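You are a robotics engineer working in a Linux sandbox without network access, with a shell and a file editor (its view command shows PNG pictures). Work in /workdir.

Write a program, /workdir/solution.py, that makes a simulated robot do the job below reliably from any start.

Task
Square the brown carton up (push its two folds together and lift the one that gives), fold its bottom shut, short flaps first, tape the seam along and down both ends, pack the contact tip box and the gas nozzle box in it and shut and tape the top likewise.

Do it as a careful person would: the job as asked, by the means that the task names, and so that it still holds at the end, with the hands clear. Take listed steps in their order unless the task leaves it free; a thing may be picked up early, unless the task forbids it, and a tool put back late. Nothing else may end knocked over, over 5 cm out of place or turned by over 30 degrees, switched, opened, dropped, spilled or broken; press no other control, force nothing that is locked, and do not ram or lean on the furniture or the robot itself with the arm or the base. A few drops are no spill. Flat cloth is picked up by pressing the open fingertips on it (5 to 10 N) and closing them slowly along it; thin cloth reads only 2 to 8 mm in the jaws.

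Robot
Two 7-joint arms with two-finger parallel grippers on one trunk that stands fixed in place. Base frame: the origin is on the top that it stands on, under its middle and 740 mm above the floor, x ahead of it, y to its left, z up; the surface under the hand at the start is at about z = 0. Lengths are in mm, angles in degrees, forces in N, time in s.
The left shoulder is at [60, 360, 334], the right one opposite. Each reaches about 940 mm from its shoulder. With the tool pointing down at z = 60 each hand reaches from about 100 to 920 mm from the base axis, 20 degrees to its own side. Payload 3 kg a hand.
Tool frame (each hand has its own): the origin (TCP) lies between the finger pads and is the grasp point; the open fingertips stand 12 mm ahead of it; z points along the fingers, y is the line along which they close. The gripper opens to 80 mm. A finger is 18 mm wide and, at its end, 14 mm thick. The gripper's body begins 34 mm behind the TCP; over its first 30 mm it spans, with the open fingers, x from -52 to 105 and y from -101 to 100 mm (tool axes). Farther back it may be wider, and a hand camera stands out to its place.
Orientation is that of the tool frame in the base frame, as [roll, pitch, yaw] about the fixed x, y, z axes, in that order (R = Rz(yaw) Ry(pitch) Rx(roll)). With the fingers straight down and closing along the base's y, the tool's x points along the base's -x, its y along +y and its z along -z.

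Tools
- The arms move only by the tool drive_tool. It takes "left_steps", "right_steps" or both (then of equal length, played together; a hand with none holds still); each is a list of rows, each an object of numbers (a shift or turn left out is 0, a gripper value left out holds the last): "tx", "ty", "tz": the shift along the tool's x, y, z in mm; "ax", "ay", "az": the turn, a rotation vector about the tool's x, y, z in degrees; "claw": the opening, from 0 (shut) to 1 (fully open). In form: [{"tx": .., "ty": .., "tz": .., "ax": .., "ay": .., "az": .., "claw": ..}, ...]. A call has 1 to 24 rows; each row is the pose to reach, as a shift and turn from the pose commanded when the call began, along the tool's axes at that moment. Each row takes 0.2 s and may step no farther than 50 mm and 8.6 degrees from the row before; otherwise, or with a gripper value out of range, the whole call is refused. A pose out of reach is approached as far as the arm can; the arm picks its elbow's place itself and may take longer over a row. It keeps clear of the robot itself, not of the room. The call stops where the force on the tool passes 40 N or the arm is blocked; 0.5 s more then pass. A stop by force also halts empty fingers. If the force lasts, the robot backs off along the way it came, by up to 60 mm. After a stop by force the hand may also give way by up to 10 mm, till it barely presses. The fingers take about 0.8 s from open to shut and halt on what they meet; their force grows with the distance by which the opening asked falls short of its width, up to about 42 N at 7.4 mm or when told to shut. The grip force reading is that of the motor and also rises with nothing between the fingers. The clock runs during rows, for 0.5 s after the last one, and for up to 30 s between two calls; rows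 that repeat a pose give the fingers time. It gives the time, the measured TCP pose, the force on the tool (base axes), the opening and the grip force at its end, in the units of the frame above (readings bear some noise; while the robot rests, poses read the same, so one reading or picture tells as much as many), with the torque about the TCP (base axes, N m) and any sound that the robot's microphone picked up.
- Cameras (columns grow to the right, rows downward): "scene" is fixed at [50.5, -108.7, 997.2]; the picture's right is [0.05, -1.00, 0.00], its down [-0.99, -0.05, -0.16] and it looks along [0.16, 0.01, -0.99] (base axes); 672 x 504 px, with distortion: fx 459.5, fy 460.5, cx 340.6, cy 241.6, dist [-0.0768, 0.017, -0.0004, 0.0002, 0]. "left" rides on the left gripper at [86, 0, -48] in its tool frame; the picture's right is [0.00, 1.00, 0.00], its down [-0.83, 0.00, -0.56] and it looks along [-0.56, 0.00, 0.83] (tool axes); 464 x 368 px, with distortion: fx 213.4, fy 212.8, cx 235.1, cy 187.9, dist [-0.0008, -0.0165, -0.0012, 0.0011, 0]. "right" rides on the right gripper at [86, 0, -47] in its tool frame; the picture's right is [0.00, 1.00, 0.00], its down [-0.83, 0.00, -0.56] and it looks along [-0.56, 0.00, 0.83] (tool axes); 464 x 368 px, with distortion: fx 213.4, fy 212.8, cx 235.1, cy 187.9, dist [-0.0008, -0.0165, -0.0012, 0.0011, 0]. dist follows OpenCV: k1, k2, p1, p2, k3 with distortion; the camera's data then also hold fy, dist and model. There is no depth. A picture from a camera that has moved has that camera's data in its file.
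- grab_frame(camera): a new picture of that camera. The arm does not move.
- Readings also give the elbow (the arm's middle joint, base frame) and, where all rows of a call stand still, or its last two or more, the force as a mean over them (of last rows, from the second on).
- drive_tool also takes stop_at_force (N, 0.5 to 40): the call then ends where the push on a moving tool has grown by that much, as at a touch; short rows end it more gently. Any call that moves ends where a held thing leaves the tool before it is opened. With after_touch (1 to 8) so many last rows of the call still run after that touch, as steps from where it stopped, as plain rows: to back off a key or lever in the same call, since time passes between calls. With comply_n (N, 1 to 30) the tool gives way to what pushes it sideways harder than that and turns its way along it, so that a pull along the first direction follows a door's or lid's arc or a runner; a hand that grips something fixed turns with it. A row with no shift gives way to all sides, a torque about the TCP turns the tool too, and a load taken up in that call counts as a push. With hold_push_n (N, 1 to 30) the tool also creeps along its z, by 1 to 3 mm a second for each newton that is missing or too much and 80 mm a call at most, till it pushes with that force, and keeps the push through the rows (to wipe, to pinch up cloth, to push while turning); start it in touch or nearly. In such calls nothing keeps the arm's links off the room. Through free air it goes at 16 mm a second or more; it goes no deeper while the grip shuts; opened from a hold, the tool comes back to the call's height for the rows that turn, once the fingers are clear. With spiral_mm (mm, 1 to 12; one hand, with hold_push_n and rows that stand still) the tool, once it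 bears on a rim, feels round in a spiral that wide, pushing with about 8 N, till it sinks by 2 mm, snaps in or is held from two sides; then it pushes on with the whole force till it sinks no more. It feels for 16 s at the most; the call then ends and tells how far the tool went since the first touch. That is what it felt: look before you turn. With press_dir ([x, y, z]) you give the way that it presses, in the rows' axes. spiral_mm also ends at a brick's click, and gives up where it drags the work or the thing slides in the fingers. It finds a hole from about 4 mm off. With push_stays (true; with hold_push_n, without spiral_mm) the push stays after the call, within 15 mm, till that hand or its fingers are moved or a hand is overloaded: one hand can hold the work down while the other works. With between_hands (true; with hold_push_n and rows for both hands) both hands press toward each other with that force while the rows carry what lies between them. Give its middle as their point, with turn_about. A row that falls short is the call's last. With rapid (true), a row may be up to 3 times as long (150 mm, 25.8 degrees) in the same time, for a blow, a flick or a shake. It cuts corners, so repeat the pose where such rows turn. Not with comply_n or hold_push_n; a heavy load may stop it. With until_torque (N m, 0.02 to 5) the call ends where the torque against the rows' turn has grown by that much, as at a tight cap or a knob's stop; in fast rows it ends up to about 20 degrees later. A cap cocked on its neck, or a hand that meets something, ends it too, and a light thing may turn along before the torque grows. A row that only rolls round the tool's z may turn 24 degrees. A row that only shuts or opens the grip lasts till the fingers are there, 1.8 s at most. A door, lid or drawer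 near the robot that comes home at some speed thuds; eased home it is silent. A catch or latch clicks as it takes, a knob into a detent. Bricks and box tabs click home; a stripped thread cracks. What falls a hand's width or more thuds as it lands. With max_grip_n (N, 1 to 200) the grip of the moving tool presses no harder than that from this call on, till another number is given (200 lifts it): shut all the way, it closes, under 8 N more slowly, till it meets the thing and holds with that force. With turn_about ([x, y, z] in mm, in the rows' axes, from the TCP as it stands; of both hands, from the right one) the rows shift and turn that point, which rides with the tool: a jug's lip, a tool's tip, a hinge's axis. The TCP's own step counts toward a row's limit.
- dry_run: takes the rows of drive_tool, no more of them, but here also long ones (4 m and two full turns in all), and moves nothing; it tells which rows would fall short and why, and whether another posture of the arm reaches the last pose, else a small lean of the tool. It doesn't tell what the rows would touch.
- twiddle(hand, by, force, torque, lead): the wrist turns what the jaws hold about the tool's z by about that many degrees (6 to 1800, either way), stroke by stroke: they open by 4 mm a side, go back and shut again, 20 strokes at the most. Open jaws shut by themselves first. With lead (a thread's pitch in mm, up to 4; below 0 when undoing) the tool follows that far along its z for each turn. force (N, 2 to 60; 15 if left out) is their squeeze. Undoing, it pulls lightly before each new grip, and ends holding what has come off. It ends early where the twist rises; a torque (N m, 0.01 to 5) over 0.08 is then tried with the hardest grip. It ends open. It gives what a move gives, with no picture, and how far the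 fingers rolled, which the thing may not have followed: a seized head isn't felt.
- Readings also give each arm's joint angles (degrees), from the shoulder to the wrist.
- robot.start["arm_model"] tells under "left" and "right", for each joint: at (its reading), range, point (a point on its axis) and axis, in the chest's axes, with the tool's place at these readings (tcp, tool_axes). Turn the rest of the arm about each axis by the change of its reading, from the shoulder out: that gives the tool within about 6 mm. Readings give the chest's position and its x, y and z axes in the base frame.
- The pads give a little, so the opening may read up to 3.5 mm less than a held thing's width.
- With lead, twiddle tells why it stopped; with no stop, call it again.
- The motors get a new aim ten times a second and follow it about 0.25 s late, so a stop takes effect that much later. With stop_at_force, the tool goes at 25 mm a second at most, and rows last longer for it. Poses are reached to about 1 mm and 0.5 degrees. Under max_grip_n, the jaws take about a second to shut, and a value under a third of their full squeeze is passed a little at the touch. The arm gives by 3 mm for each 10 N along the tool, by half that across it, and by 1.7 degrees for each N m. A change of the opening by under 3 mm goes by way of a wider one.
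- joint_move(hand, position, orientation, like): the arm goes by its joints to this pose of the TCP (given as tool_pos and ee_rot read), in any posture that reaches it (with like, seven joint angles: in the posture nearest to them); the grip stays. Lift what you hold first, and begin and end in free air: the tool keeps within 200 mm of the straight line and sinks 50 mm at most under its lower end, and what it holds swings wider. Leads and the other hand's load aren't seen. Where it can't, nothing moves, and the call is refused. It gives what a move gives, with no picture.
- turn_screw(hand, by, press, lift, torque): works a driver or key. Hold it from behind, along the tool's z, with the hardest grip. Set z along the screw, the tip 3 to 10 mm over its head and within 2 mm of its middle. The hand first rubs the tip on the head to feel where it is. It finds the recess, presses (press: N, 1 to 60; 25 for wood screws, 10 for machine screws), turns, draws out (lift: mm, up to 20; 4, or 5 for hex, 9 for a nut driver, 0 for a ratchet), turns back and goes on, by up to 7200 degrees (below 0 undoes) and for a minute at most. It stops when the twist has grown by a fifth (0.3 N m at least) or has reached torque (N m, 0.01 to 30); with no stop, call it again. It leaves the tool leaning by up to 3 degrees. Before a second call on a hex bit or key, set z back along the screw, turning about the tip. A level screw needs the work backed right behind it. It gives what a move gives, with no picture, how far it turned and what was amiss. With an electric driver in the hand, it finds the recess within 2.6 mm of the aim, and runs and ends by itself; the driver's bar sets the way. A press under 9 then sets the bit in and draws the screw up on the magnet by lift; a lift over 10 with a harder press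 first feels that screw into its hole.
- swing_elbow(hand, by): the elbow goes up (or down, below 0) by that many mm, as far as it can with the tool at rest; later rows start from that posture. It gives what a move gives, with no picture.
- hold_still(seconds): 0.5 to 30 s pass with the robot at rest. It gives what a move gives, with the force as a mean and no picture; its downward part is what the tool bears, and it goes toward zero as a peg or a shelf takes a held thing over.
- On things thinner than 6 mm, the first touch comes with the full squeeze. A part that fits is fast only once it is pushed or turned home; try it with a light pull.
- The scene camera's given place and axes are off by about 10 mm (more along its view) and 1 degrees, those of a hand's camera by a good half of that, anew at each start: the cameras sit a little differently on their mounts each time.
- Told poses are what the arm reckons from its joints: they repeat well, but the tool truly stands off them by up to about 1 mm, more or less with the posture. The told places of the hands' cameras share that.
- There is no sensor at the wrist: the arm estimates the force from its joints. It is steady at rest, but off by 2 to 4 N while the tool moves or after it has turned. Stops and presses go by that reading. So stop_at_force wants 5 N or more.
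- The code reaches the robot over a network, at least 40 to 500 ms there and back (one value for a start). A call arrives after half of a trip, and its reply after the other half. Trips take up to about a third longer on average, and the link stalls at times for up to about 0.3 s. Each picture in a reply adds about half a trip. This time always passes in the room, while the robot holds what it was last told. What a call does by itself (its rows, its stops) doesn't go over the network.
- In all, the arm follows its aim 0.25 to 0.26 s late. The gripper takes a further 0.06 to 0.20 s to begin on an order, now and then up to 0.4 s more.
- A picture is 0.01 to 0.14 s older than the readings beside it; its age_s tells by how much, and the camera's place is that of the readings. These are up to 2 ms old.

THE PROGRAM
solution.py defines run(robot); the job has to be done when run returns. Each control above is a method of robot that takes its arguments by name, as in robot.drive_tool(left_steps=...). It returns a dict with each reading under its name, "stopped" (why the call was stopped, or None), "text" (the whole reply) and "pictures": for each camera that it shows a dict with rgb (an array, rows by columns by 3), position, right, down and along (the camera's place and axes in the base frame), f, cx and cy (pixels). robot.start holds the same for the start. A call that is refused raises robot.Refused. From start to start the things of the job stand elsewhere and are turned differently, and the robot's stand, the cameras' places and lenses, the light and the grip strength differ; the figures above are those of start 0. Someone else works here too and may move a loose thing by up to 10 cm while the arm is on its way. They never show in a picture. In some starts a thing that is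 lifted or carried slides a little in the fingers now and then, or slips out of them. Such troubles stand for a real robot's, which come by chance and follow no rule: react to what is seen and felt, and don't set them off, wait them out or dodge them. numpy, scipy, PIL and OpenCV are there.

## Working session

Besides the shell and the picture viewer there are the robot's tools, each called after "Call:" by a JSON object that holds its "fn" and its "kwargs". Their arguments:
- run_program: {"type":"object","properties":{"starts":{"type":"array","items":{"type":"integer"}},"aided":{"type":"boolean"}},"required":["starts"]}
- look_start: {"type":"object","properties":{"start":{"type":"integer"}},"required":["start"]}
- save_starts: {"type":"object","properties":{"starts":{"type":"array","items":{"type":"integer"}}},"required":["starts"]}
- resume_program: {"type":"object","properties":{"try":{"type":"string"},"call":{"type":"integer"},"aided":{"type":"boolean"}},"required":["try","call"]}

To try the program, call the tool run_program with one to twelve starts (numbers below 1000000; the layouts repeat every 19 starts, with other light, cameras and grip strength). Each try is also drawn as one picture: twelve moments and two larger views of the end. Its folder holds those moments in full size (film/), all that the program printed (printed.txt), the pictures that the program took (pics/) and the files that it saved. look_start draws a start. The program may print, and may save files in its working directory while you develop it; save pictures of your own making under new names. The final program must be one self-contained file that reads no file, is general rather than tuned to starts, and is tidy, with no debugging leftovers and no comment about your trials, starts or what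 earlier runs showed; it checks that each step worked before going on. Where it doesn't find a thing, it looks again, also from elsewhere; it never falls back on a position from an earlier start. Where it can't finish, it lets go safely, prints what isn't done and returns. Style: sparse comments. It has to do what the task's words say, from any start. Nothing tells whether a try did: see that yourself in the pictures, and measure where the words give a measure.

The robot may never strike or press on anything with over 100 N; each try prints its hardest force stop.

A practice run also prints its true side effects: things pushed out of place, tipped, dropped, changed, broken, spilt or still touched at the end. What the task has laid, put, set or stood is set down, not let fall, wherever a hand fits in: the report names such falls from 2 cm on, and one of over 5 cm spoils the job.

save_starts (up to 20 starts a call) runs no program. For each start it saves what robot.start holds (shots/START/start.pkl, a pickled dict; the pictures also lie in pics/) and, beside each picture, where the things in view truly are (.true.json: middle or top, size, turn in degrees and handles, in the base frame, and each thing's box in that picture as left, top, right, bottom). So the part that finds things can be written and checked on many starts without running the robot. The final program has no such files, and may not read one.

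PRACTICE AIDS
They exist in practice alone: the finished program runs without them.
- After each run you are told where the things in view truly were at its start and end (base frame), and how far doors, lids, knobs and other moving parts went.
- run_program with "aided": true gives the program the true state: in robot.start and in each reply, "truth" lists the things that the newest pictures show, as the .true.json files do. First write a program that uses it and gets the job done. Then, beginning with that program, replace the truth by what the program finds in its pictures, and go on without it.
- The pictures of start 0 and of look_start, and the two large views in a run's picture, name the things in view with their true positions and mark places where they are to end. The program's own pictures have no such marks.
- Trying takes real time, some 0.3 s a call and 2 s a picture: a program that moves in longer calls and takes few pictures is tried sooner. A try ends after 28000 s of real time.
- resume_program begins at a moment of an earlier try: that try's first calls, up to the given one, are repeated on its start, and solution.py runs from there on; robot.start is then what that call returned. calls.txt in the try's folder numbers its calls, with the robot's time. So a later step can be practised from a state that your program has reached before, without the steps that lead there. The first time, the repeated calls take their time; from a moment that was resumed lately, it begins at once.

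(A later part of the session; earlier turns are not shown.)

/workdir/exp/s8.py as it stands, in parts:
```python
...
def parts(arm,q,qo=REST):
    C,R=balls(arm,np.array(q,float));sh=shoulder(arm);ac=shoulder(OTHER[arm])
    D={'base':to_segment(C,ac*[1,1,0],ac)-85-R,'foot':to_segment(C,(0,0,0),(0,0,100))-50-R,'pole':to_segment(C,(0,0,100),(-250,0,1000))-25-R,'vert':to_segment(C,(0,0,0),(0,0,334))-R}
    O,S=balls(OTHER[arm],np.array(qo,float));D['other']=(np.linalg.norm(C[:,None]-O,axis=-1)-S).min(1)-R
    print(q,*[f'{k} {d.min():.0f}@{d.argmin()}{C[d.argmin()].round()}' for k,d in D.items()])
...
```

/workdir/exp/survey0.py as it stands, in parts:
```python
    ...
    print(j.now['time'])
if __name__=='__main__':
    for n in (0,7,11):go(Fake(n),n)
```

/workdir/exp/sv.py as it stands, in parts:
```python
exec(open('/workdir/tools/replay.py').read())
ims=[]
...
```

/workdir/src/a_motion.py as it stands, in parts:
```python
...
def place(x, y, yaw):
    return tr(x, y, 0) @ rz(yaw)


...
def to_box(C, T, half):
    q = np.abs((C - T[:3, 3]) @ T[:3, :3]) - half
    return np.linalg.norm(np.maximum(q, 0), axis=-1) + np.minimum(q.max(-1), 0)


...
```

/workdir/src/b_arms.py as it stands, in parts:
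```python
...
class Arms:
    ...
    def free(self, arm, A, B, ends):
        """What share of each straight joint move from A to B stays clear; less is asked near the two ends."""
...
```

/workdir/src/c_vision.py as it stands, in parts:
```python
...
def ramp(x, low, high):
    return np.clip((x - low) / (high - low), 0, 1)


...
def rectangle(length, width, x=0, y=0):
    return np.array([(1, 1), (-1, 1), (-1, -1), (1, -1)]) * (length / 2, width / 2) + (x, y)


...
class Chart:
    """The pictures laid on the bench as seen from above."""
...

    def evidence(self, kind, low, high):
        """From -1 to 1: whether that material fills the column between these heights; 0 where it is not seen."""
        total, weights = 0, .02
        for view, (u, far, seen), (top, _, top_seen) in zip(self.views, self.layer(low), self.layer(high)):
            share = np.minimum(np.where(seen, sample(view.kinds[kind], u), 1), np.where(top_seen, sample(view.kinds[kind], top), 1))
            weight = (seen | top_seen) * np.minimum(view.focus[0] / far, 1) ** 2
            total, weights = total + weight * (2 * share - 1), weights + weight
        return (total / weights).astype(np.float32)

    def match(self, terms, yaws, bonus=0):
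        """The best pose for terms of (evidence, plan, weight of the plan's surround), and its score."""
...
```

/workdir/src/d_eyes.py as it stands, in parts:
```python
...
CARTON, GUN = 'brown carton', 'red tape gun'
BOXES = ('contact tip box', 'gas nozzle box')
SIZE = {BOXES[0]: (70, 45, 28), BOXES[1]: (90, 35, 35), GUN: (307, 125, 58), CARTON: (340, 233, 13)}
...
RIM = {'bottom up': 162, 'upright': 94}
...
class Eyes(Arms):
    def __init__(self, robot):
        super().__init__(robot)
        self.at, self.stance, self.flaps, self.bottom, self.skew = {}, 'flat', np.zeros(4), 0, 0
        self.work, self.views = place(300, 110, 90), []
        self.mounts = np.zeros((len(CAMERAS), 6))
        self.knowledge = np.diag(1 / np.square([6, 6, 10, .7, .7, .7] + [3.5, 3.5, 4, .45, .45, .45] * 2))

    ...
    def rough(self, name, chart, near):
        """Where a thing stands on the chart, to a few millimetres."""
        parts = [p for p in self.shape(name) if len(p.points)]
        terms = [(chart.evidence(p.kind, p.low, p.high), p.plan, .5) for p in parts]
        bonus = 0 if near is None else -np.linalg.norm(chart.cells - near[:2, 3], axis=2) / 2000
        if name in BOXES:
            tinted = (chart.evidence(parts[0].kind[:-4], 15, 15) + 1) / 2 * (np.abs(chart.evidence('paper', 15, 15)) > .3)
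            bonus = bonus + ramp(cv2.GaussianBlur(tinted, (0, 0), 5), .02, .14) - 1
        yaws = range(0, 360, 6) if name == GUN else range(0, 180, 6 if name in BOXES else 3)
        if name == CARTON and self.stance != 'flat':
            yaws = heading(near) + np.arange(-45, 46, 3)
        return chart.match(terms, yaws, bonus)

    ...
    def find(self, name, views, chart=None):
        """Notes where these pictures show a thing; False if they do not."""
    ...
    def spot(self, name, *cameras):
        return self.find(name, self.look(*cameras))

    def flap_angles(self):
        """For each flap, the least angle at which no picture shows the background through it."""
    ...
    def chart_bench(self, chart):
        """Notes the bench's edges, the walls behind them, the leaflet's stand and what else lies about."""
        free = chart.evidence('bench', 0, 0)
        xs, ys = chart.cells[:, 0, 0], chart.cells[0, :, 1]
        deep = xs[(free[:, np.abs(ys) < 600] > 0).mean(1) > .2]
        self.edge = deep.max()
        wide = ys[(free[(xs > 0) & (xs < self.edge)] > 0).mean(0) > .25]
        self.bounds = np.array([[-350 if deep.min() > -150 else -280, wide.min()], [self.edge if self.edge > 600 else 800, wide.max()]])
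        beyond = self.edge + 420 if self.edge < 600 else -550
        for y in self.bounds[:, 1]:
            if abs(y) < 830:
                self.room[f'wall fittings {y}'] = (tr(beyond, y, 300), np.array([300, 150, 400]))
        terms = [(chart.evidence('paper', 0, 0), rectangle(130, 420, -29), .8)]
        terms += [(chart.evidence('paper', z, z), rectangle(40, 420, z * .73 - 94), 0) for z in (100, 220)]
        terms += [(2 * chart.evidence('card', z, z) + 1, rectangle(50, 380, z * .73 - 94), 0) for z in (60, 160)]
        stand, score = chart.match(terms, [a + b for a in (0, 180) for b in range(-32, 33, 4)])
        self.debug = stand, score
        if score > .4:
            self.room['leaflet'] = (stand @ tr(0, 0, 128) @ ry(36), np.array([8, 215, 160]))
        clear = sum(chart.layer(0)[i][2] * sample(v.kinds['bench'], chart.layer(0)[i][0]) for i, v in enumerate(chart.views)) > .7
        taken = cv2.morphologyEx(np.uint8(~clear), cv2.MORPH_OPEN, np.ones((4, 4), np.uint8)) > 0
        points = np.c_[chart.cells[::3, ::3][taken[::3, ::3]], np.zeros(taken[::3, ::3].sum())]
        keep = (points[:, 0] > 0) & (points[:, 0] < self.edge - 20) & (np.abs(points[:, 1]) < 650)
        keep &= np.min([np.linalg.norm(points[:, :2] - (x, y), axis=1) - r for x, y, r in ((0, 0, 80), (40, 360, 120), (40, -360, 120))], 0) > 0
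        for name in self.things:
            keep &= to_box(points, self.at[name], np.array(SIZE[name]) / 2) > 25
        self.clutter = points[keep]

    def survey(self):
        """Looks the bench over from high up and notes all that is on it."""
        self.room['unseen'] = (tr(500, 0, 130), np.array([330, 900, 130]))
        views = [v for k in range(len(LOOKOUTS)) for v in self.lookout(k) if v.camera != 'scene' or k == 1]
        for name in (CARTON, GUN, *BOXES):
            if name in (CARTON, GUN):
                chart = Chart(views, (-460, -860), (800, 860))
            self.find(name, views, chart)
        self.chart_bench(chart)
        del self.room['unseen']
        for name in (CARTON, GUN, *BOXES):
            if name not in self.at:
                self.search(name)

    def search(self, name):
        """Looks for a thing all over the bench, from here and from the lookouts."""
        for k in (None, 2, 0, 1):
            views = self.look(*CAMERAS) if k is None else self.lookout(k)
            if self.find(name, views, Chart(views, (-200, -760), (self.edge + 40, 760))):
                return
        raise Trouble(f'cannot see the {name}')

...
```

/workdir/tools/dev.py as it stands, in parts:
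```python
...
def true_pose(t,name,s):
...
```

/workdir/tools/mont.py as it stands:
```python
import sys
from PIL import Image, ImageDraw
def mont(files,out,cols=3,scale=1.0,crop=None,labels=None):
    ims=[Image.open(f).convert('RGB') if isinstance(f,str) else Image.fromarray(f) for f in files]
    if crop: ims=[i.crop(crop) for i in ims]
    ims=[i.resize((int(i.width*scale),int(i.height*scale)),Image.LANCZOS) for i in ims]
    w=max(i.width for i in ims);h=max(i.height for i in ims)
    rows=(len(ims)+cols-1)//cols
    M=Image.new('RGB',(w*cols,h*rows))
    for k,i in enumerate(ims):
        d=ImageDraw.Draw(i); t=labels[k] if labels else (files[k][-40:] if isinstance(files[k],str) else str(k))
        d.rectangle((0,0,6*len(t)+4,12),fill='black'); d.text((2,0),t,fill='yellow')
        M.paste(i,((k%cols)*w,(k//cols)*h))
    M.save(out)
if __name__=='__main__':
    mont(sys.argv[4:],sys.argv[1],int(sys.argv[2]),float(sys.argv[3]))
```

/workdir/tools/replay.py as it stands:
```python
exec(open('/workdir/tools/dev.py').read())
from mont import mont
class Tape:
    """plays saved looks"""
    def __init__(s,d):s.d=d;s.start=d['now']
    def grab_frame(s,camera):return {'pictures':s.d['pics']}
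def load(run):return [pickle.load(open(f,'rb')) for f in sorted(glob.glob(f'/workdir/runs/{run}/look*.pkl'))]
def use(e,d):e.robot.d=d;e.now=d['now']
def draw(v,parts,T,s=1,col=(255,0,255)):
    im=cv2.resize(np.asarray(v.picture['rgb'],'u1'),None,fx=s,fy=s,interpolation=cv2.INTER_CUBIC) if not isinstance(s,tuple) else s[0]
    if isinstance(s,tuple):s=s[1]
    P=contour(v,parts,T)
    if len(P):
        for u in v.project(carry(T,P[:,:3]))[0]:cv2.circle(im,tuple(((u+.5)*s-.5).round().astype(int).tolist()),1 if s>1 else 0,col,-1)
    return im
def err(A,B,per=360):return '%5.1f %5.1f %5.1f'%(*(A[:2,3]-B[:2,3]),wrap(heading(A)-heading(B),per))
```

View /workdir/v/a.png

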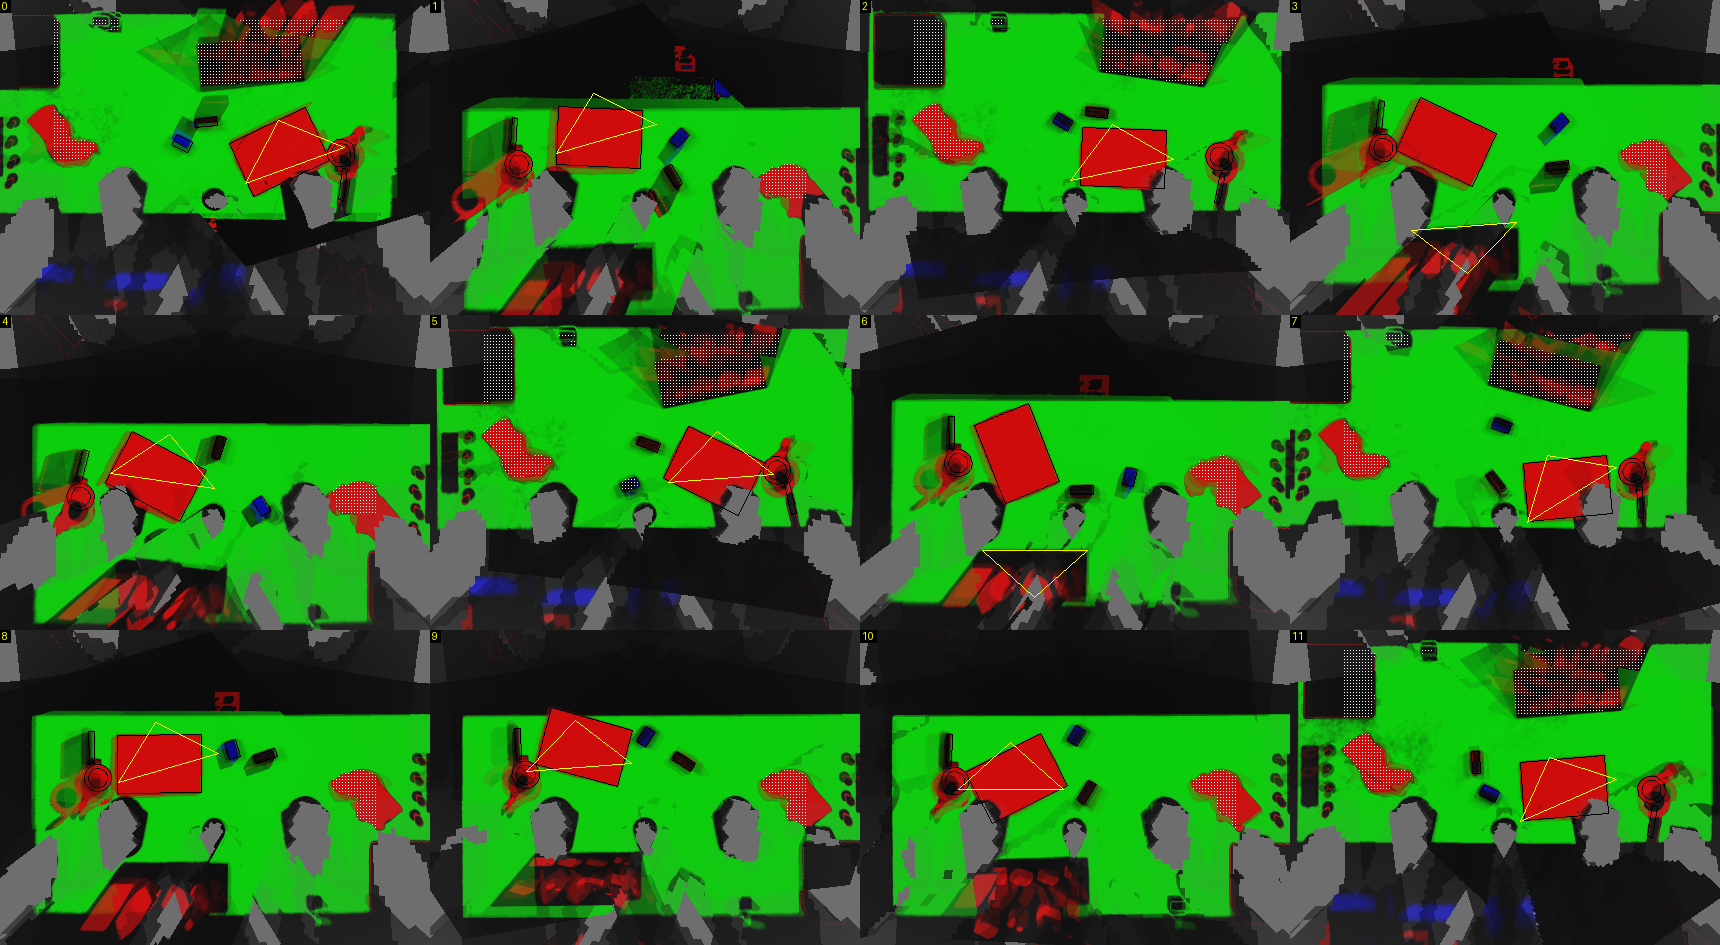

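```bash
cd /workdir; python3 - <<'E'
def rep(a,b,n=1):
    global s
    assert s.count(a)>=1,a
    s=s.replace(a,b)
s=open('src/d_eyes.py').read()
rep('''            tinted = (chart.evidence(parts[0].kind[:-4], 15, 15) + 1) / 2 * (np.abs(chart.evidence('paper', 15, 15)) > .3)
            bonus = bonus + ramp(cv2.GaussianBlur(tinted, (0, 0), 5), .02, .14) - 1
''','''            for kind, blur, enough in ((parts[0].kind[:-4], 5, .1), ('ground', 14, .35)):
                share = cv2.GaussianBlur(chart.evidence(kind, 15, 15, -1), (0, 0), blur) / 2 + .5
                bonus = bonus + ramp(share, 0, enough) - 1
''')
rep('''        free = chart.evidence('bench', 0, 0)
        xs, ys = chart.cells[:, 0, 0], chart.cells[0, :, 1]
        deep = xs[(free[:, np.abs(ys) < 600] > 0).mean(1) > .2]
''','''        free = chart.evidence('bench', 0, 0)
        xs, ys = chart.cells[:, 0, 0], chart.cells[0, :, 1]
        deep = xs[(free[:, np.abs(ys) < 600] > .5).mean(1) > .2]
''')
rep('''        terms += [(chart.evidence('paper', z, z), rectangle(40, 420, z * .73 - 94), 0) for z in (100, 220)]
        terms += [(2 * chart.evidence('card', z, z) + 1, rectangle(50, 380, z * .73 - 94), 0) for z in (60, 160)]
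        stand, score = chart.match(terms, [a + b for a in (0, 180) for b in range(-32, 33, 4)])
''','''        terms += [(chart.evidence('paper', 200, 200) / 3, rectangle(40, 420, 52), 0)]
        terms += [(chart.evidence('card', 100, 100, -1) + 1, rectangle(130, 380, -20), 0)]
        vacant = to_box(np.dstack([chart.cells, 0 * free]), self.at[CARTON], np.array(SIZE[CARTON]) / 2) > 100
        stand, score = max((chart.match(terms, a + np.arange(-32, 33, 3), vacant * (xs[:, None] * cos(a) > 150) - 1.) for a in (0, 180)),
                           key=lambda f: f[1])
''')
rep("if score > .4:","if score > .25:")
rep('''            if name in (CARTON, GUN):
                chart = Chart(views, (-460, -860), (800, 860))
            self.find(name, views, chart)
        self.chart_bench(chart)
        del self.room['unseen']
        for name in (CARTON, GUN, *BOXES):
            if name not in self.at:
                self.search(name)
''','''            if name in (CARTON, GUN):
                chart = Chart(views, (-460, -860), (800, 860))
            if not self.find(name, views, chart):
                self.search(name)
        self.chart_bench(chart)
        del self.room['unseen']
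''')
rep("self.work, self.views = place(300, 110, 90), []","self.work, self.views, self.edge = place(300, 110, 90), [], 750")
open('src/d_eyes.py','w').write(s)
s=open('src/c_vision.py').read()
rep('''    def evidence(self, kind, low, high):
        """From -1 to 1: whether that material fills the column between these heights; 0 where it is not seen."""
        total, weights = 0, .02''','''    def evidence(self, kind, low, high, unseen=0):
        """From -1 to 1: whether that material fills the column between these heights."""
        total, weights = .02 * unseen, .02''')
open('src/c_vision.py','w').write(s)
E
cat > exp/rp.py <<'E'
exec(open('/workdir/tools/replay.py').read())
def replay(run,quiet=False,each=None):
    D=load(run);e=Eyes(Tape(D[0]));rng=np.random.default_rng(0);o=[]
    for i,d in enumerate(D):
        use(e,d);name=d['what']
        if name in('hold','survey'):
            if each:each(e,i,d,None)
            continue
        e.stance,e.flaps=d['stance'],d['flaps'].copy();f=e.flaps.copy();p=true_pose(d['truth'],name,e);tf=e.flaps.copy();e.flaps=f
        if p is None:continue
        e.at[name]=p@place(*rng.normal(0,[15,15,4]));t0=time.time();ok=e.spot(name,*d['pics']);dt=time.time()-t0
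        o.append(f"{i+1} {name[:3]} {e.stance[:2] if name==CARTON else ''} {''.join(c[0] for c in d['pics'])} {e.debug[0]:.2f} {e.debug[1]:.2f} "+(err(e.at[name],p) if ok else 'LOST'))
        if ok and name==CARTON and e.stance in RIM and len(d['pics'])==3:o[-1]+=f" {e.flap_angles().astype(int)} {tf.round().astype(int)}"
        if each:each(e,i,d,p)
    if not quiet:print(run,'\n'.join(' | '.join(o[k:k+2]) for k in range(0,len(o),2)),'%.1fs'%dt,e.mounts.ravel())
    return e
if __name__=='__main__':
    for r in sys.argv[1:]:replay(r)
E
python3 exp/sv.py 19,20,21,22,23,25,26,27,29,30,34,35 | sed 's/\[ *[-0-9. ]\{60,\}\]//' | cut -c1-150 | grep -v bro; python3 exp/rp.py 043_start13 043_start2 | sed 's/  */ /g'
```

```text
    edge 740.0 [-350. -728.  740.  856.] leaf 0.38  -1.0  -1.0   1.0 846 
    edge 360.0 [-280. -860.  800.  724.] leaf 0.39 (array([460.,  24.]), 31) 146 
    edge 736.0 [-350. -824.  736.  824.] leaf 0.43   0.0  -2.0   0.0 1145 
    edge 456.0 [-280. -860.  800.  724.] leaf 0.34 (array([ 200., -588.]), -32) 171 
    edge 360.0 [-280. -860.  800.  724.] leaf 0.30 (array([276.,   0.]), 10) 142 
    edge 740.0 [-350. -832.  740.  828.] leaf 0.42   0.0   0.0  -1.0 1178 
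    edge 452.0 [-280. -860.  800.  728.] leaf 0.32 (array([ 200., -584.]), -32) 164 
    edge 736.0 [-350. -728.  736.  856.] leaf 0.42   1.0  -2.0   0.0 804 
    edge 452.0 [-280. -860.  800.  728.] leaf 0.35 (array([ 176., -632.]), -32) 174 
    edge 452.0 [-280. -860.  800.  728.] leaf 0.34 (array([-180.,  224.]), -179) 174 
    edge 452.0 [-280. -860.  800.  728.] leaf 0.37 (array([ 188., -596.]), -32) 157 
    edge 740.0 [-350. -832.  740.  824.] leaf 0.44  -3.0  -3.0   0.0 1187 
043_start13 1 con l 0.66 0.94 -2.2 -2.4 -0.2 | 3 gas r 0.67 0.96 2.9 5.7 0.2
5 bro fl rs 0.67 0.84 -5.1 2.4 -0.7 | 6 bro fl slr 0.85 0.92 -2.3 5.5 0.9
7 bro fl rs 0.90 0.89 -1.2 3.4 0.3 | 8 bro fl slr 0.90 0.93 -1.1 4.4 0.9
9 bro fl lr 0.75 0.74 -2.6 1.6 -0.7 | 10 bro ly slr 0.75 0.85 0.1 -7.7 0.3
11 bro ly s 0.72 0.93 -1.1 -2.2 0.7 | 12 bro bo slr 0.70 0.72 0.1 2.0 0.1 [ 0 0 50 0] [0 0 0 0]
13 bro bo rs 0.61 0.91 -1.1 5.2 0.3 | 14 bro bo slr 0.64 0.94 0.5 3.1 1.1 [55 0 70 0] [53 0 0 0]
15 bro bo ls 0.62 0.92 1.3 4.2 1.2 | 16 bro bo slr 0.63 0.93 0.5 3.1 1.0 [55 55 70 0] [53 52 0 0]
17 bro bo slr 0.66 0.93 0.6 3.2 0.9 [65 60 70 40] [83 88 -1 42] | 18 bro bo ls 0.64 0.91 1.1 4.0 0.9
19 bro bo slr 0.72 0.92 0.8 2.4 0.5 [70 70 70 30] [86 85 42 34] | 20 red l 0.56 0.83 -12.0 -2.0 1.3
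25 bro bo slr 0.80 0.92 0.4 2.9 0.3 [70 70 70 70] [90 90 90 90] | 26 bro bo s 0.50 0.86 -1.3 10.7 0.8
27 bro up slr 0.72 0.79 -0.8 4.4 0.5 [ 0 0 50 0] [0 0 0 1] | 28 con l 0.77 0.96 -0.7 -7.1 0.2
29 con lr 0.78 0.96 -0.6 -7.7 -0.0 | 30 con l 0.80 0.96 -1.1 -7.9 0.0
32 gas r 0.83 0.96 -1.3 6.0 0.6 | 34 bro up slr 0.58 0.93 -0.1 3.8 0.2 [ 0 0 50 0] [0 0 0 1]
35 bro up rs 0.56 0.91 -2.2 7.2 0.5 | 36 bro up slr 0.62 0.92 0.2 3.6 -0.0 [55 0 70 0] [52 0 0 1]
37 bro up ls 0.63 0.89 0.1 3.1 0.2 | 38 bro up slr 0.65 0.93 -0.2 4.1 0.1 [55 55 70 0] [52 52 0 1]
39 bro up slr 0.68 0.93 -0.4 3.9 0.1 [65 60 70 40] [86 86 0 41] | 40 bro up ls 0.67 0.90 -0.0 3.0 -0.1
41 bro up slr 0.79 0.93 -0.4 4.1 0.1 [70 70 70 40] [86 86 42 40] | 42 red l 0.56 0.82 -13.9 -2.1 0.8 0.3s [ 9.4 -15.9 -12.1 -1.2 -0.8 -0.3 -0.9 -10.5 -3. -1. 0.6 0.4 -1.1 4.7 -5.4 0.9 0.9 -0.1]
043_start2 1 red r 0.57 0.82 5.3 2.9 0.8 | 3 gas l 0.72 0.96 2.9 -4.3 0.2
5 con l 0.90 0.96 -0.9 3.8 -0.3 | 7 bro fl ls 0.59 0.62 0.9 5.8 0.6
8 bro fl slr 0.81 0.83 -1.4 -1.7 0.8 | 9 bro fl lr 0.78 0.68 -4.6 2.4 1.6
10 bro ly slr 0.79 0.89 -1.4 11.4 0.2 | 11 bro ly s 0.57 0.91 -3.1 9.5 0.3
12 bro bo slr 0.41 0.88 -1.9 0.9 0.4 [70 5 70 0] [0 0 0 0] | 13 bro bo ls 0.48 0.85 -0.7 0.5 -1.3
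14 bro bo slr 0.38 0.94 -1.6 0.4 0.7 [55 0 70 0] [53 0 0 0] | 15 bro bo ls 0.23 0.93 -0.9 0.6 0.5
16 bro bo slr 0.48 0.93 -1.3 0.2 0.6 [55 55 70 0] [53 53 0 0] | 17 bro bo slr 0.62 0.96 -1.1 0.5 0.6 [60 60 70 40] [83 88 0 42]
18 bro bo ls 0.65 0.95 -2.3 -1.5 0.0 | 19 bro bo slr 0.70 0.95 -0.5 0.6 -0.1 [65 70 70 30] [86 85 42 34]
20 red l 0.67 0.79 -2.0 6.1 0.5 | 25 bro bo slr 0.84 0.95 -1.2 -0.0 -0.3 [70 70 70 70] [90 90 90 90]
26 bro bo s 0.84 0.94 -2.2 1.7 -0.2 | 27 bro up slr 0.81 0.91 -1.7 0.2 -0.1 [60 0 45 0] [0 0 0 1]
28 con l 0.81 0.96 -1.6 -1.2 -0.7 | 30 gas l 0.87 0.96 -1.9 -0.5 -0.6
32 bro up slr 0.44 0.97 -1.0 -0.3 -0.3 [ 0 0 70 70] [0 0 0 1] | 33 bro up ls 0.43 0.95 -2.4 -2.7 -0.8
34 bro up slr 0.54 0.97 -1.0 -0.3 -0.4 [70 0 70 70] [53 0 0 1] | 35 bro up ls 0.51 0.96 -0.6 -0.3 -0.6
36 bro up slr 0.58 0.98 -1.3 -0.1 -0.4 [70 55 70 70] [53 53 0 1] | 37 bro up slr 0.74 0.97 -1.1 -0.1 -0.5 [60 60 70 40] [86 86 0 41]
38 bro up ls 0.66 0.95 -2.1 -2.2 -0.9 | 39 bro up slr 0.79 0.96 -1.0 -0.2 -0.4 [70 70 70 40] [86 86 42 40]
40 red l 0.57 0.81 -3.3 6.2 1.0 | 45 bro up slr 0.85 0.96 -0.8 -0.3 -0.3 [70 70 70 70] [90 90 90 90]
46 red lr 0.65 0.91 -0.4 3.1 0.0 | 47 red r 0.51 0.84 0.5 10.6 0.7 0.5s [ 9.7 2.2 -8.1 -1.1 -1.8 0.4 -2.8 -5.8 -2.3 -0.1 -0.6 0.3 5.4 -5.7 -5.2 -0.7 -0.2 0. ]
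```

View /workdir/v/a.png

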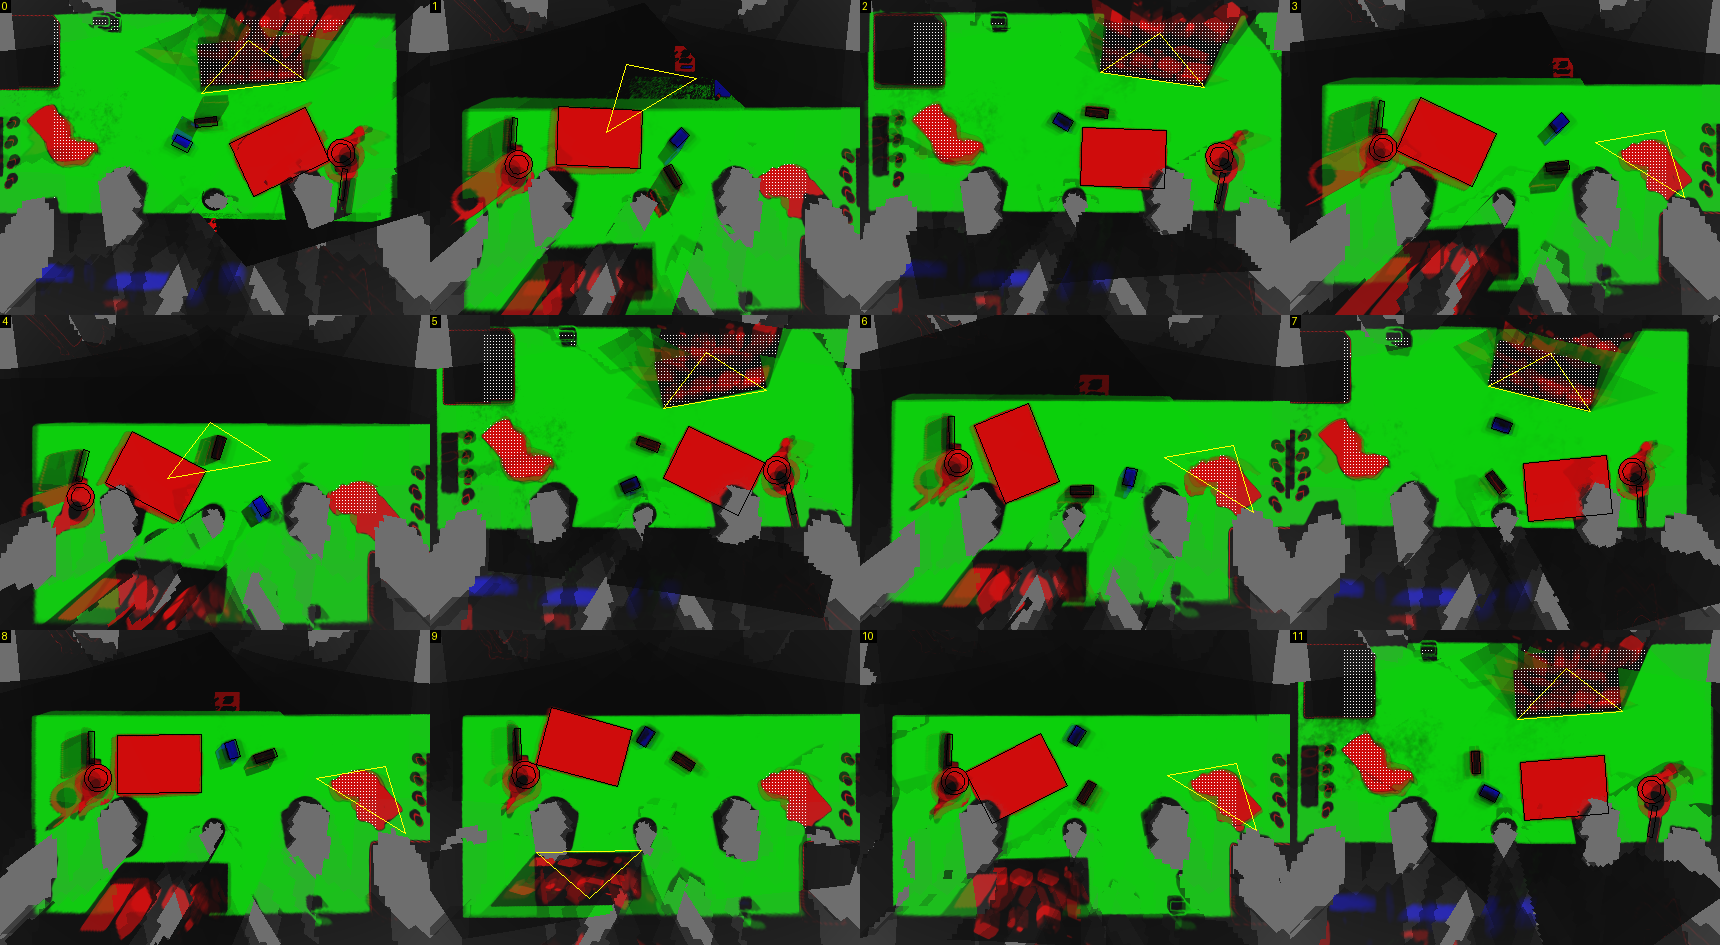

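```bash
cd /workdir; wc -l src/*.py tools/*.py; cat /tmp/all.txt | tail -60; ps aux | grep python | head
```

```text
   225 src/a_motion.py
   273 src/b_arms.py
   234 src/c_vision.py
   235 src/d_eyes.py
   499 src/e_job.py
     8 tools/chk.py
   202 tools/dev.py
    70 tools/kin.py
    14 tools/last.py
    11 tools/layouts.py
    14 tools/lib0.py
    88 tools/lib1.py
    13 tools/lk.py
    16 tools/mont.py
    45 tools/plan.py
    16 tools/replay.py
    47 tools/rob.py
    27 tools/vis0.py
  2037 total
0 | | pickr:4 putr:13 | pickl:13 putl:13 pickr:13 putr:13 | dragl:12 squarelr:6 | rolllr:9 | shortl:7 shortr:14 first_longlr:14 second_longr:13 | pickl:14 tapelr:5 putl:14 | rolllr:6 | pickr:14 packr:14 pickl:14 packl:7 | shortr:4 shortr:14 first_longlr:12 second_longr:13 | pickl:14 tapelr:8 putl:13 | pickr:14 putr:2 | sim 811 cpu 55 265.0
6 | | pickr:8 putr:12 | pickl:14 putl:14 ["right row 3/8 c1 leeway 33 [(87, 'contact tip box', 17), (115, 'table', 0)]"] pickr:1 putr:13 | dragl:14 squarelr:6 | rolllr:9 | shortl:7 shortr:14 first_longlr:14 second_longr:13 | pickl:14 tapelr:5 putl:14 | rolllr:6 | pickr:12 packr:14 pickl:14 packl:7 | shortr:4 shortr:14 first_longlr:12 second_longr:13 | pickl:14 tapelr:8 putl:14 | pickr:13 putr:9 | sim 777 cpu 47 265.0
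8 | | pickr:4 putr:13 | pickr:14 putr:14 pickr:9 putr:14 | dragl:13 squarelr:6 | rolllr:9 | shortl:5 shortr:14 first_longlr:14 second_longr:13 | pickl:14 ["left row 3/68 c30 leeway 29 [(30, 'stump', 0), (158, 'brown carton', 17)]", "right row 31/68 c-1 leeway 13 [(-1, 'stump', 0), (81, 'brown carton', 17)]"] tapelr:1 putl:14 | rolllr:2 | pickr:14 packr:14 pickr:13 packr:13 | shortr:13 shortr:14 first_longlr:12 second_longr:13 | pickl:14 ["left row 58/68 c20 leeway 23 [(20, 'leaflet', 15), (121, 'brown carton', 5)]", "right row 67/68 c2 leeway 15 [(114, 'stump', 0), (132, 'brown carton', 17)]"] tapelr:2 putl:14 | pickr:11 putr:10 | sim 809 cpu 59 250.0
16 | | pickr:13 putr:13 | pickl:9 putl:13 pickr:13 putr:13 | dragl:13 squarelr:6 | rolllr:9 | shortl:7 shortr:14 first_longlr:14 second_longr:13 | pickl:14 tapelr:5 putl:14 | rolllr:6 | pickr:13 packr:14 pickl:14 packl:7 | shortr:4 shortr:14 first_longlr:12 second_longr:13 | pickl:14 tapelr:8 putl:14 | pickr:13 putr:12 | sim 808 cpu 47 265.0
2 | | pickr:12 putr:13 | pickl:14 putl:14 pickl:13 putl:14 | dragl:14 squarelr:6 | rolllr:9 | shortl:8 shortr:14 first_longlr:14 second_longr:13 | pickl:14 tapelr:12 putl:14 | rolllr:8 | pickl:14 packl:13 pickl:14 packl:8 | shortl:5 shortr:14 first_longlr:13 second_longr:13 | pickl:14 tapelr:12 putl:14 | pickr:13 putr:11 | sim 784 cpu 35 280.0
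7 | | | pickl:9 putl:10 ["right row 4/8 c0 leeway 1 [(41, 'stump', 0), (80, 'gas nozzle box', 17)]"] pickr:1 putr:13 | dragr:13 squarelr:6 | rolllr:11 | shortl:11 shortr:14 first_longlr:15 second_longr:13 | pickl:8 tapelr:15 putl:10 | rolllr:11 | pickl:13 packl:13 pickr:13 packr:14 | shortr:10 shortr:14 first_longlr:15 second_longr:13 | pickl:10 tapelr:14 putl:10 | | sim 714 cpu 28 300.0
1 | | | pickr:9 putr:9 | dragr:13 squarelr:5 | rolllr:8 | shortl:7 shortr:13 first_longlr:15 second_longr:13 | pickl:7 tapelr:8 putl:7 | rolllr:7 | pickr:11 packr:13 pickl:7 packl:7 | shortl:4 shortr:14 first_longlr:13 second_longr:13 | pickl:8 tapelr:10 putl:7 | | sim 706 cpu 29 273.0
4 | | | pickr:14 putr:10 | dragr:12 squarelr:6 | rolllr:8 | shortl:7 shortr:13 first_longlr:15 second_longr:13 | pickl:7 tapelr:8 putl:7 | rolllr:7 | pickl:11 packl:13 pickr:10 packr:13 | shortr:10 shortr:14 first_longlr:14 second_longr:13 | pickl:8 tapelr:10 putl:7 | | sim 705 cpu 37 273.0
3 | | | pickr:10 putr:10 pickl:9 putl:12 | dragr:11 squarelr:6 | rolllr:12 | shortl:11 shortr:14 first_longlr:15 second_longr:13 | pickl:9 tapelr:15 putl:11 | rolllr:11 | pickr:9 packr:13 pickl:9 packl:10 | shortr:10 shortr:14 first_longlr:15 second_longr:13 | pickl:11 tapelr:14 putl:11 | | sim 731 cpu 29 300.0
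5 | | | pickl:13 putl:14 pickl:14 putl:10 | dragr:13 squarelr:6 | rolllr:12 | shortl:11 shortr:14 first_longlr:15 second_longr:13 | pickl:14 tapelr:15 putl:13 | rolllr:11 | pickl:13 packl:14 pickr:12 packr:14 | shortr:11 shortr:14 first_longlr:15 second_longr:13 | pickl:14 tapelr:14 putl:14 | | sim 720 cpu 24 300.0
9 | | | pickr:14 putr:9 pickr:8 putr:9 | dragr:13 squarelr:6 | rolllr:11 | shortl:11 shortr:14 first_longlr:15 second_longr:13 | pickl:8 tapelr:15 putl:10 | rolllr:11 | pickr:9 packr:14 pickl:11 packl:10 | shortr:10 shortr:14 first_longlr:15 second_longr:13 | pickl:10 tapelr:14 putl:10 | | sim 731 cpu 38 300.0
10 | | | pickl:14 putl:12 pickr:9 putr:9 | dragr:13 squarelr:6 | rolllr:11 | shortl:11 shortr:14 first_longlr:15 second_longr:13 | pickl:8 tapelr:15 putl:10 | rolllr:11 | pickl:13 packl:14 pickr:9 packr:14 | shortr:10 shortr:14 first_longlr:15 second_longr:13 | pickl:10 tapelr:14 putl:10 | | sim 721 cpu 22 300.0
11 | | | pickl:9 putl:14 pickl:14 putl:13 | dragr:14 squarelr:6 | rolllr:9 | shortl:11 shortr:14 first_longlr:15 second_longr:13 | pickl:11 tapelr:15 putl:11 | rolllr:11 | pickl:13 packl:14 pickr:9 packr:13 | shortr:11 shortr:14 first_longlr:15 second_longr:13 | pickl:11 tapelr:14 putl:11 | | sim 729 cpu 25 300.0
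12 | | | pickr:14 putr:10 pickl:8 putl:13 | dragr:14 squarelr:6 | rolllr:11 | shortl:11 shortr:14 first_longlr:15 second_longr:13 | pickl:8 tapelr:15 putl:10 | rolllr:11 | pickr:9 packr:14 pickl:13 packl:9 | shortr:10 shortr:14 first_longlr:15 second_longr:13 | pickl:10 tapelr:14 putl:10 | | sim 737 cpu 32 300.0
13 | | | pickl:14 putl:13 pickr:14 putr:9 | dragr:13 squarelr:6 | rolllr:9 | shortl:11 shortr:14 first_longlr:15 second_longr:13 | pickl:14 tapelr:15 putl:13 | rolllr:7 | pickl:13 packl:14 pickr:9 packr:14 | shortr:10 shortr:14 first_longlr:15 second_longr:13 | pickl:14 tapelr:14 putl:13 | | sim 721 cpu 31 300.0
14 | | | pickl:13 putl:11 pickr:10 putr:9 | dragr:13 squarelr:6 | rolllr:11 | shortl:11 shortr:14 first_longlr:15 second_longr:13 | pickl:8 tapelr:15 putl:10 | rolllr:11 | pickl:12 packl:14 pickr:9 packr:14 | shortr:10 shortr:14 first_longlr:15 second_longr:13 | pickl:10 tapelr:14 putl:10 | | sim 719 cpu 27 300.0
15 | | | pickr:14 putr:9 pickl:10 putl:14 | dragr:13 squarelr:6 | rolllr:12 | shortl:11 shortr:14 first_longlr:15 second_longr:13 | pickl:8 tapelr:15 putl:11 | rolllr:11 | pickr:9 packr:14 pickl:13 packl:9 | shortr:10 shortr:14 first_longlr:15 second_longr:13 | pickl:11 tapelr:14 putl:11 | | sim 741 cpu 40 300.0
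agent     8139  0.0  0.0   7696  3280 ?        S    18:59   0:00 timeout 1500 python3 exp/all.py 0,6,8,16,2,7,1,4,3,5,9,10,11,12,13,14,15,17,18
agent     8272  0.0  0.0   4320  2648 ?        S    19:09   0:00 grep python
```

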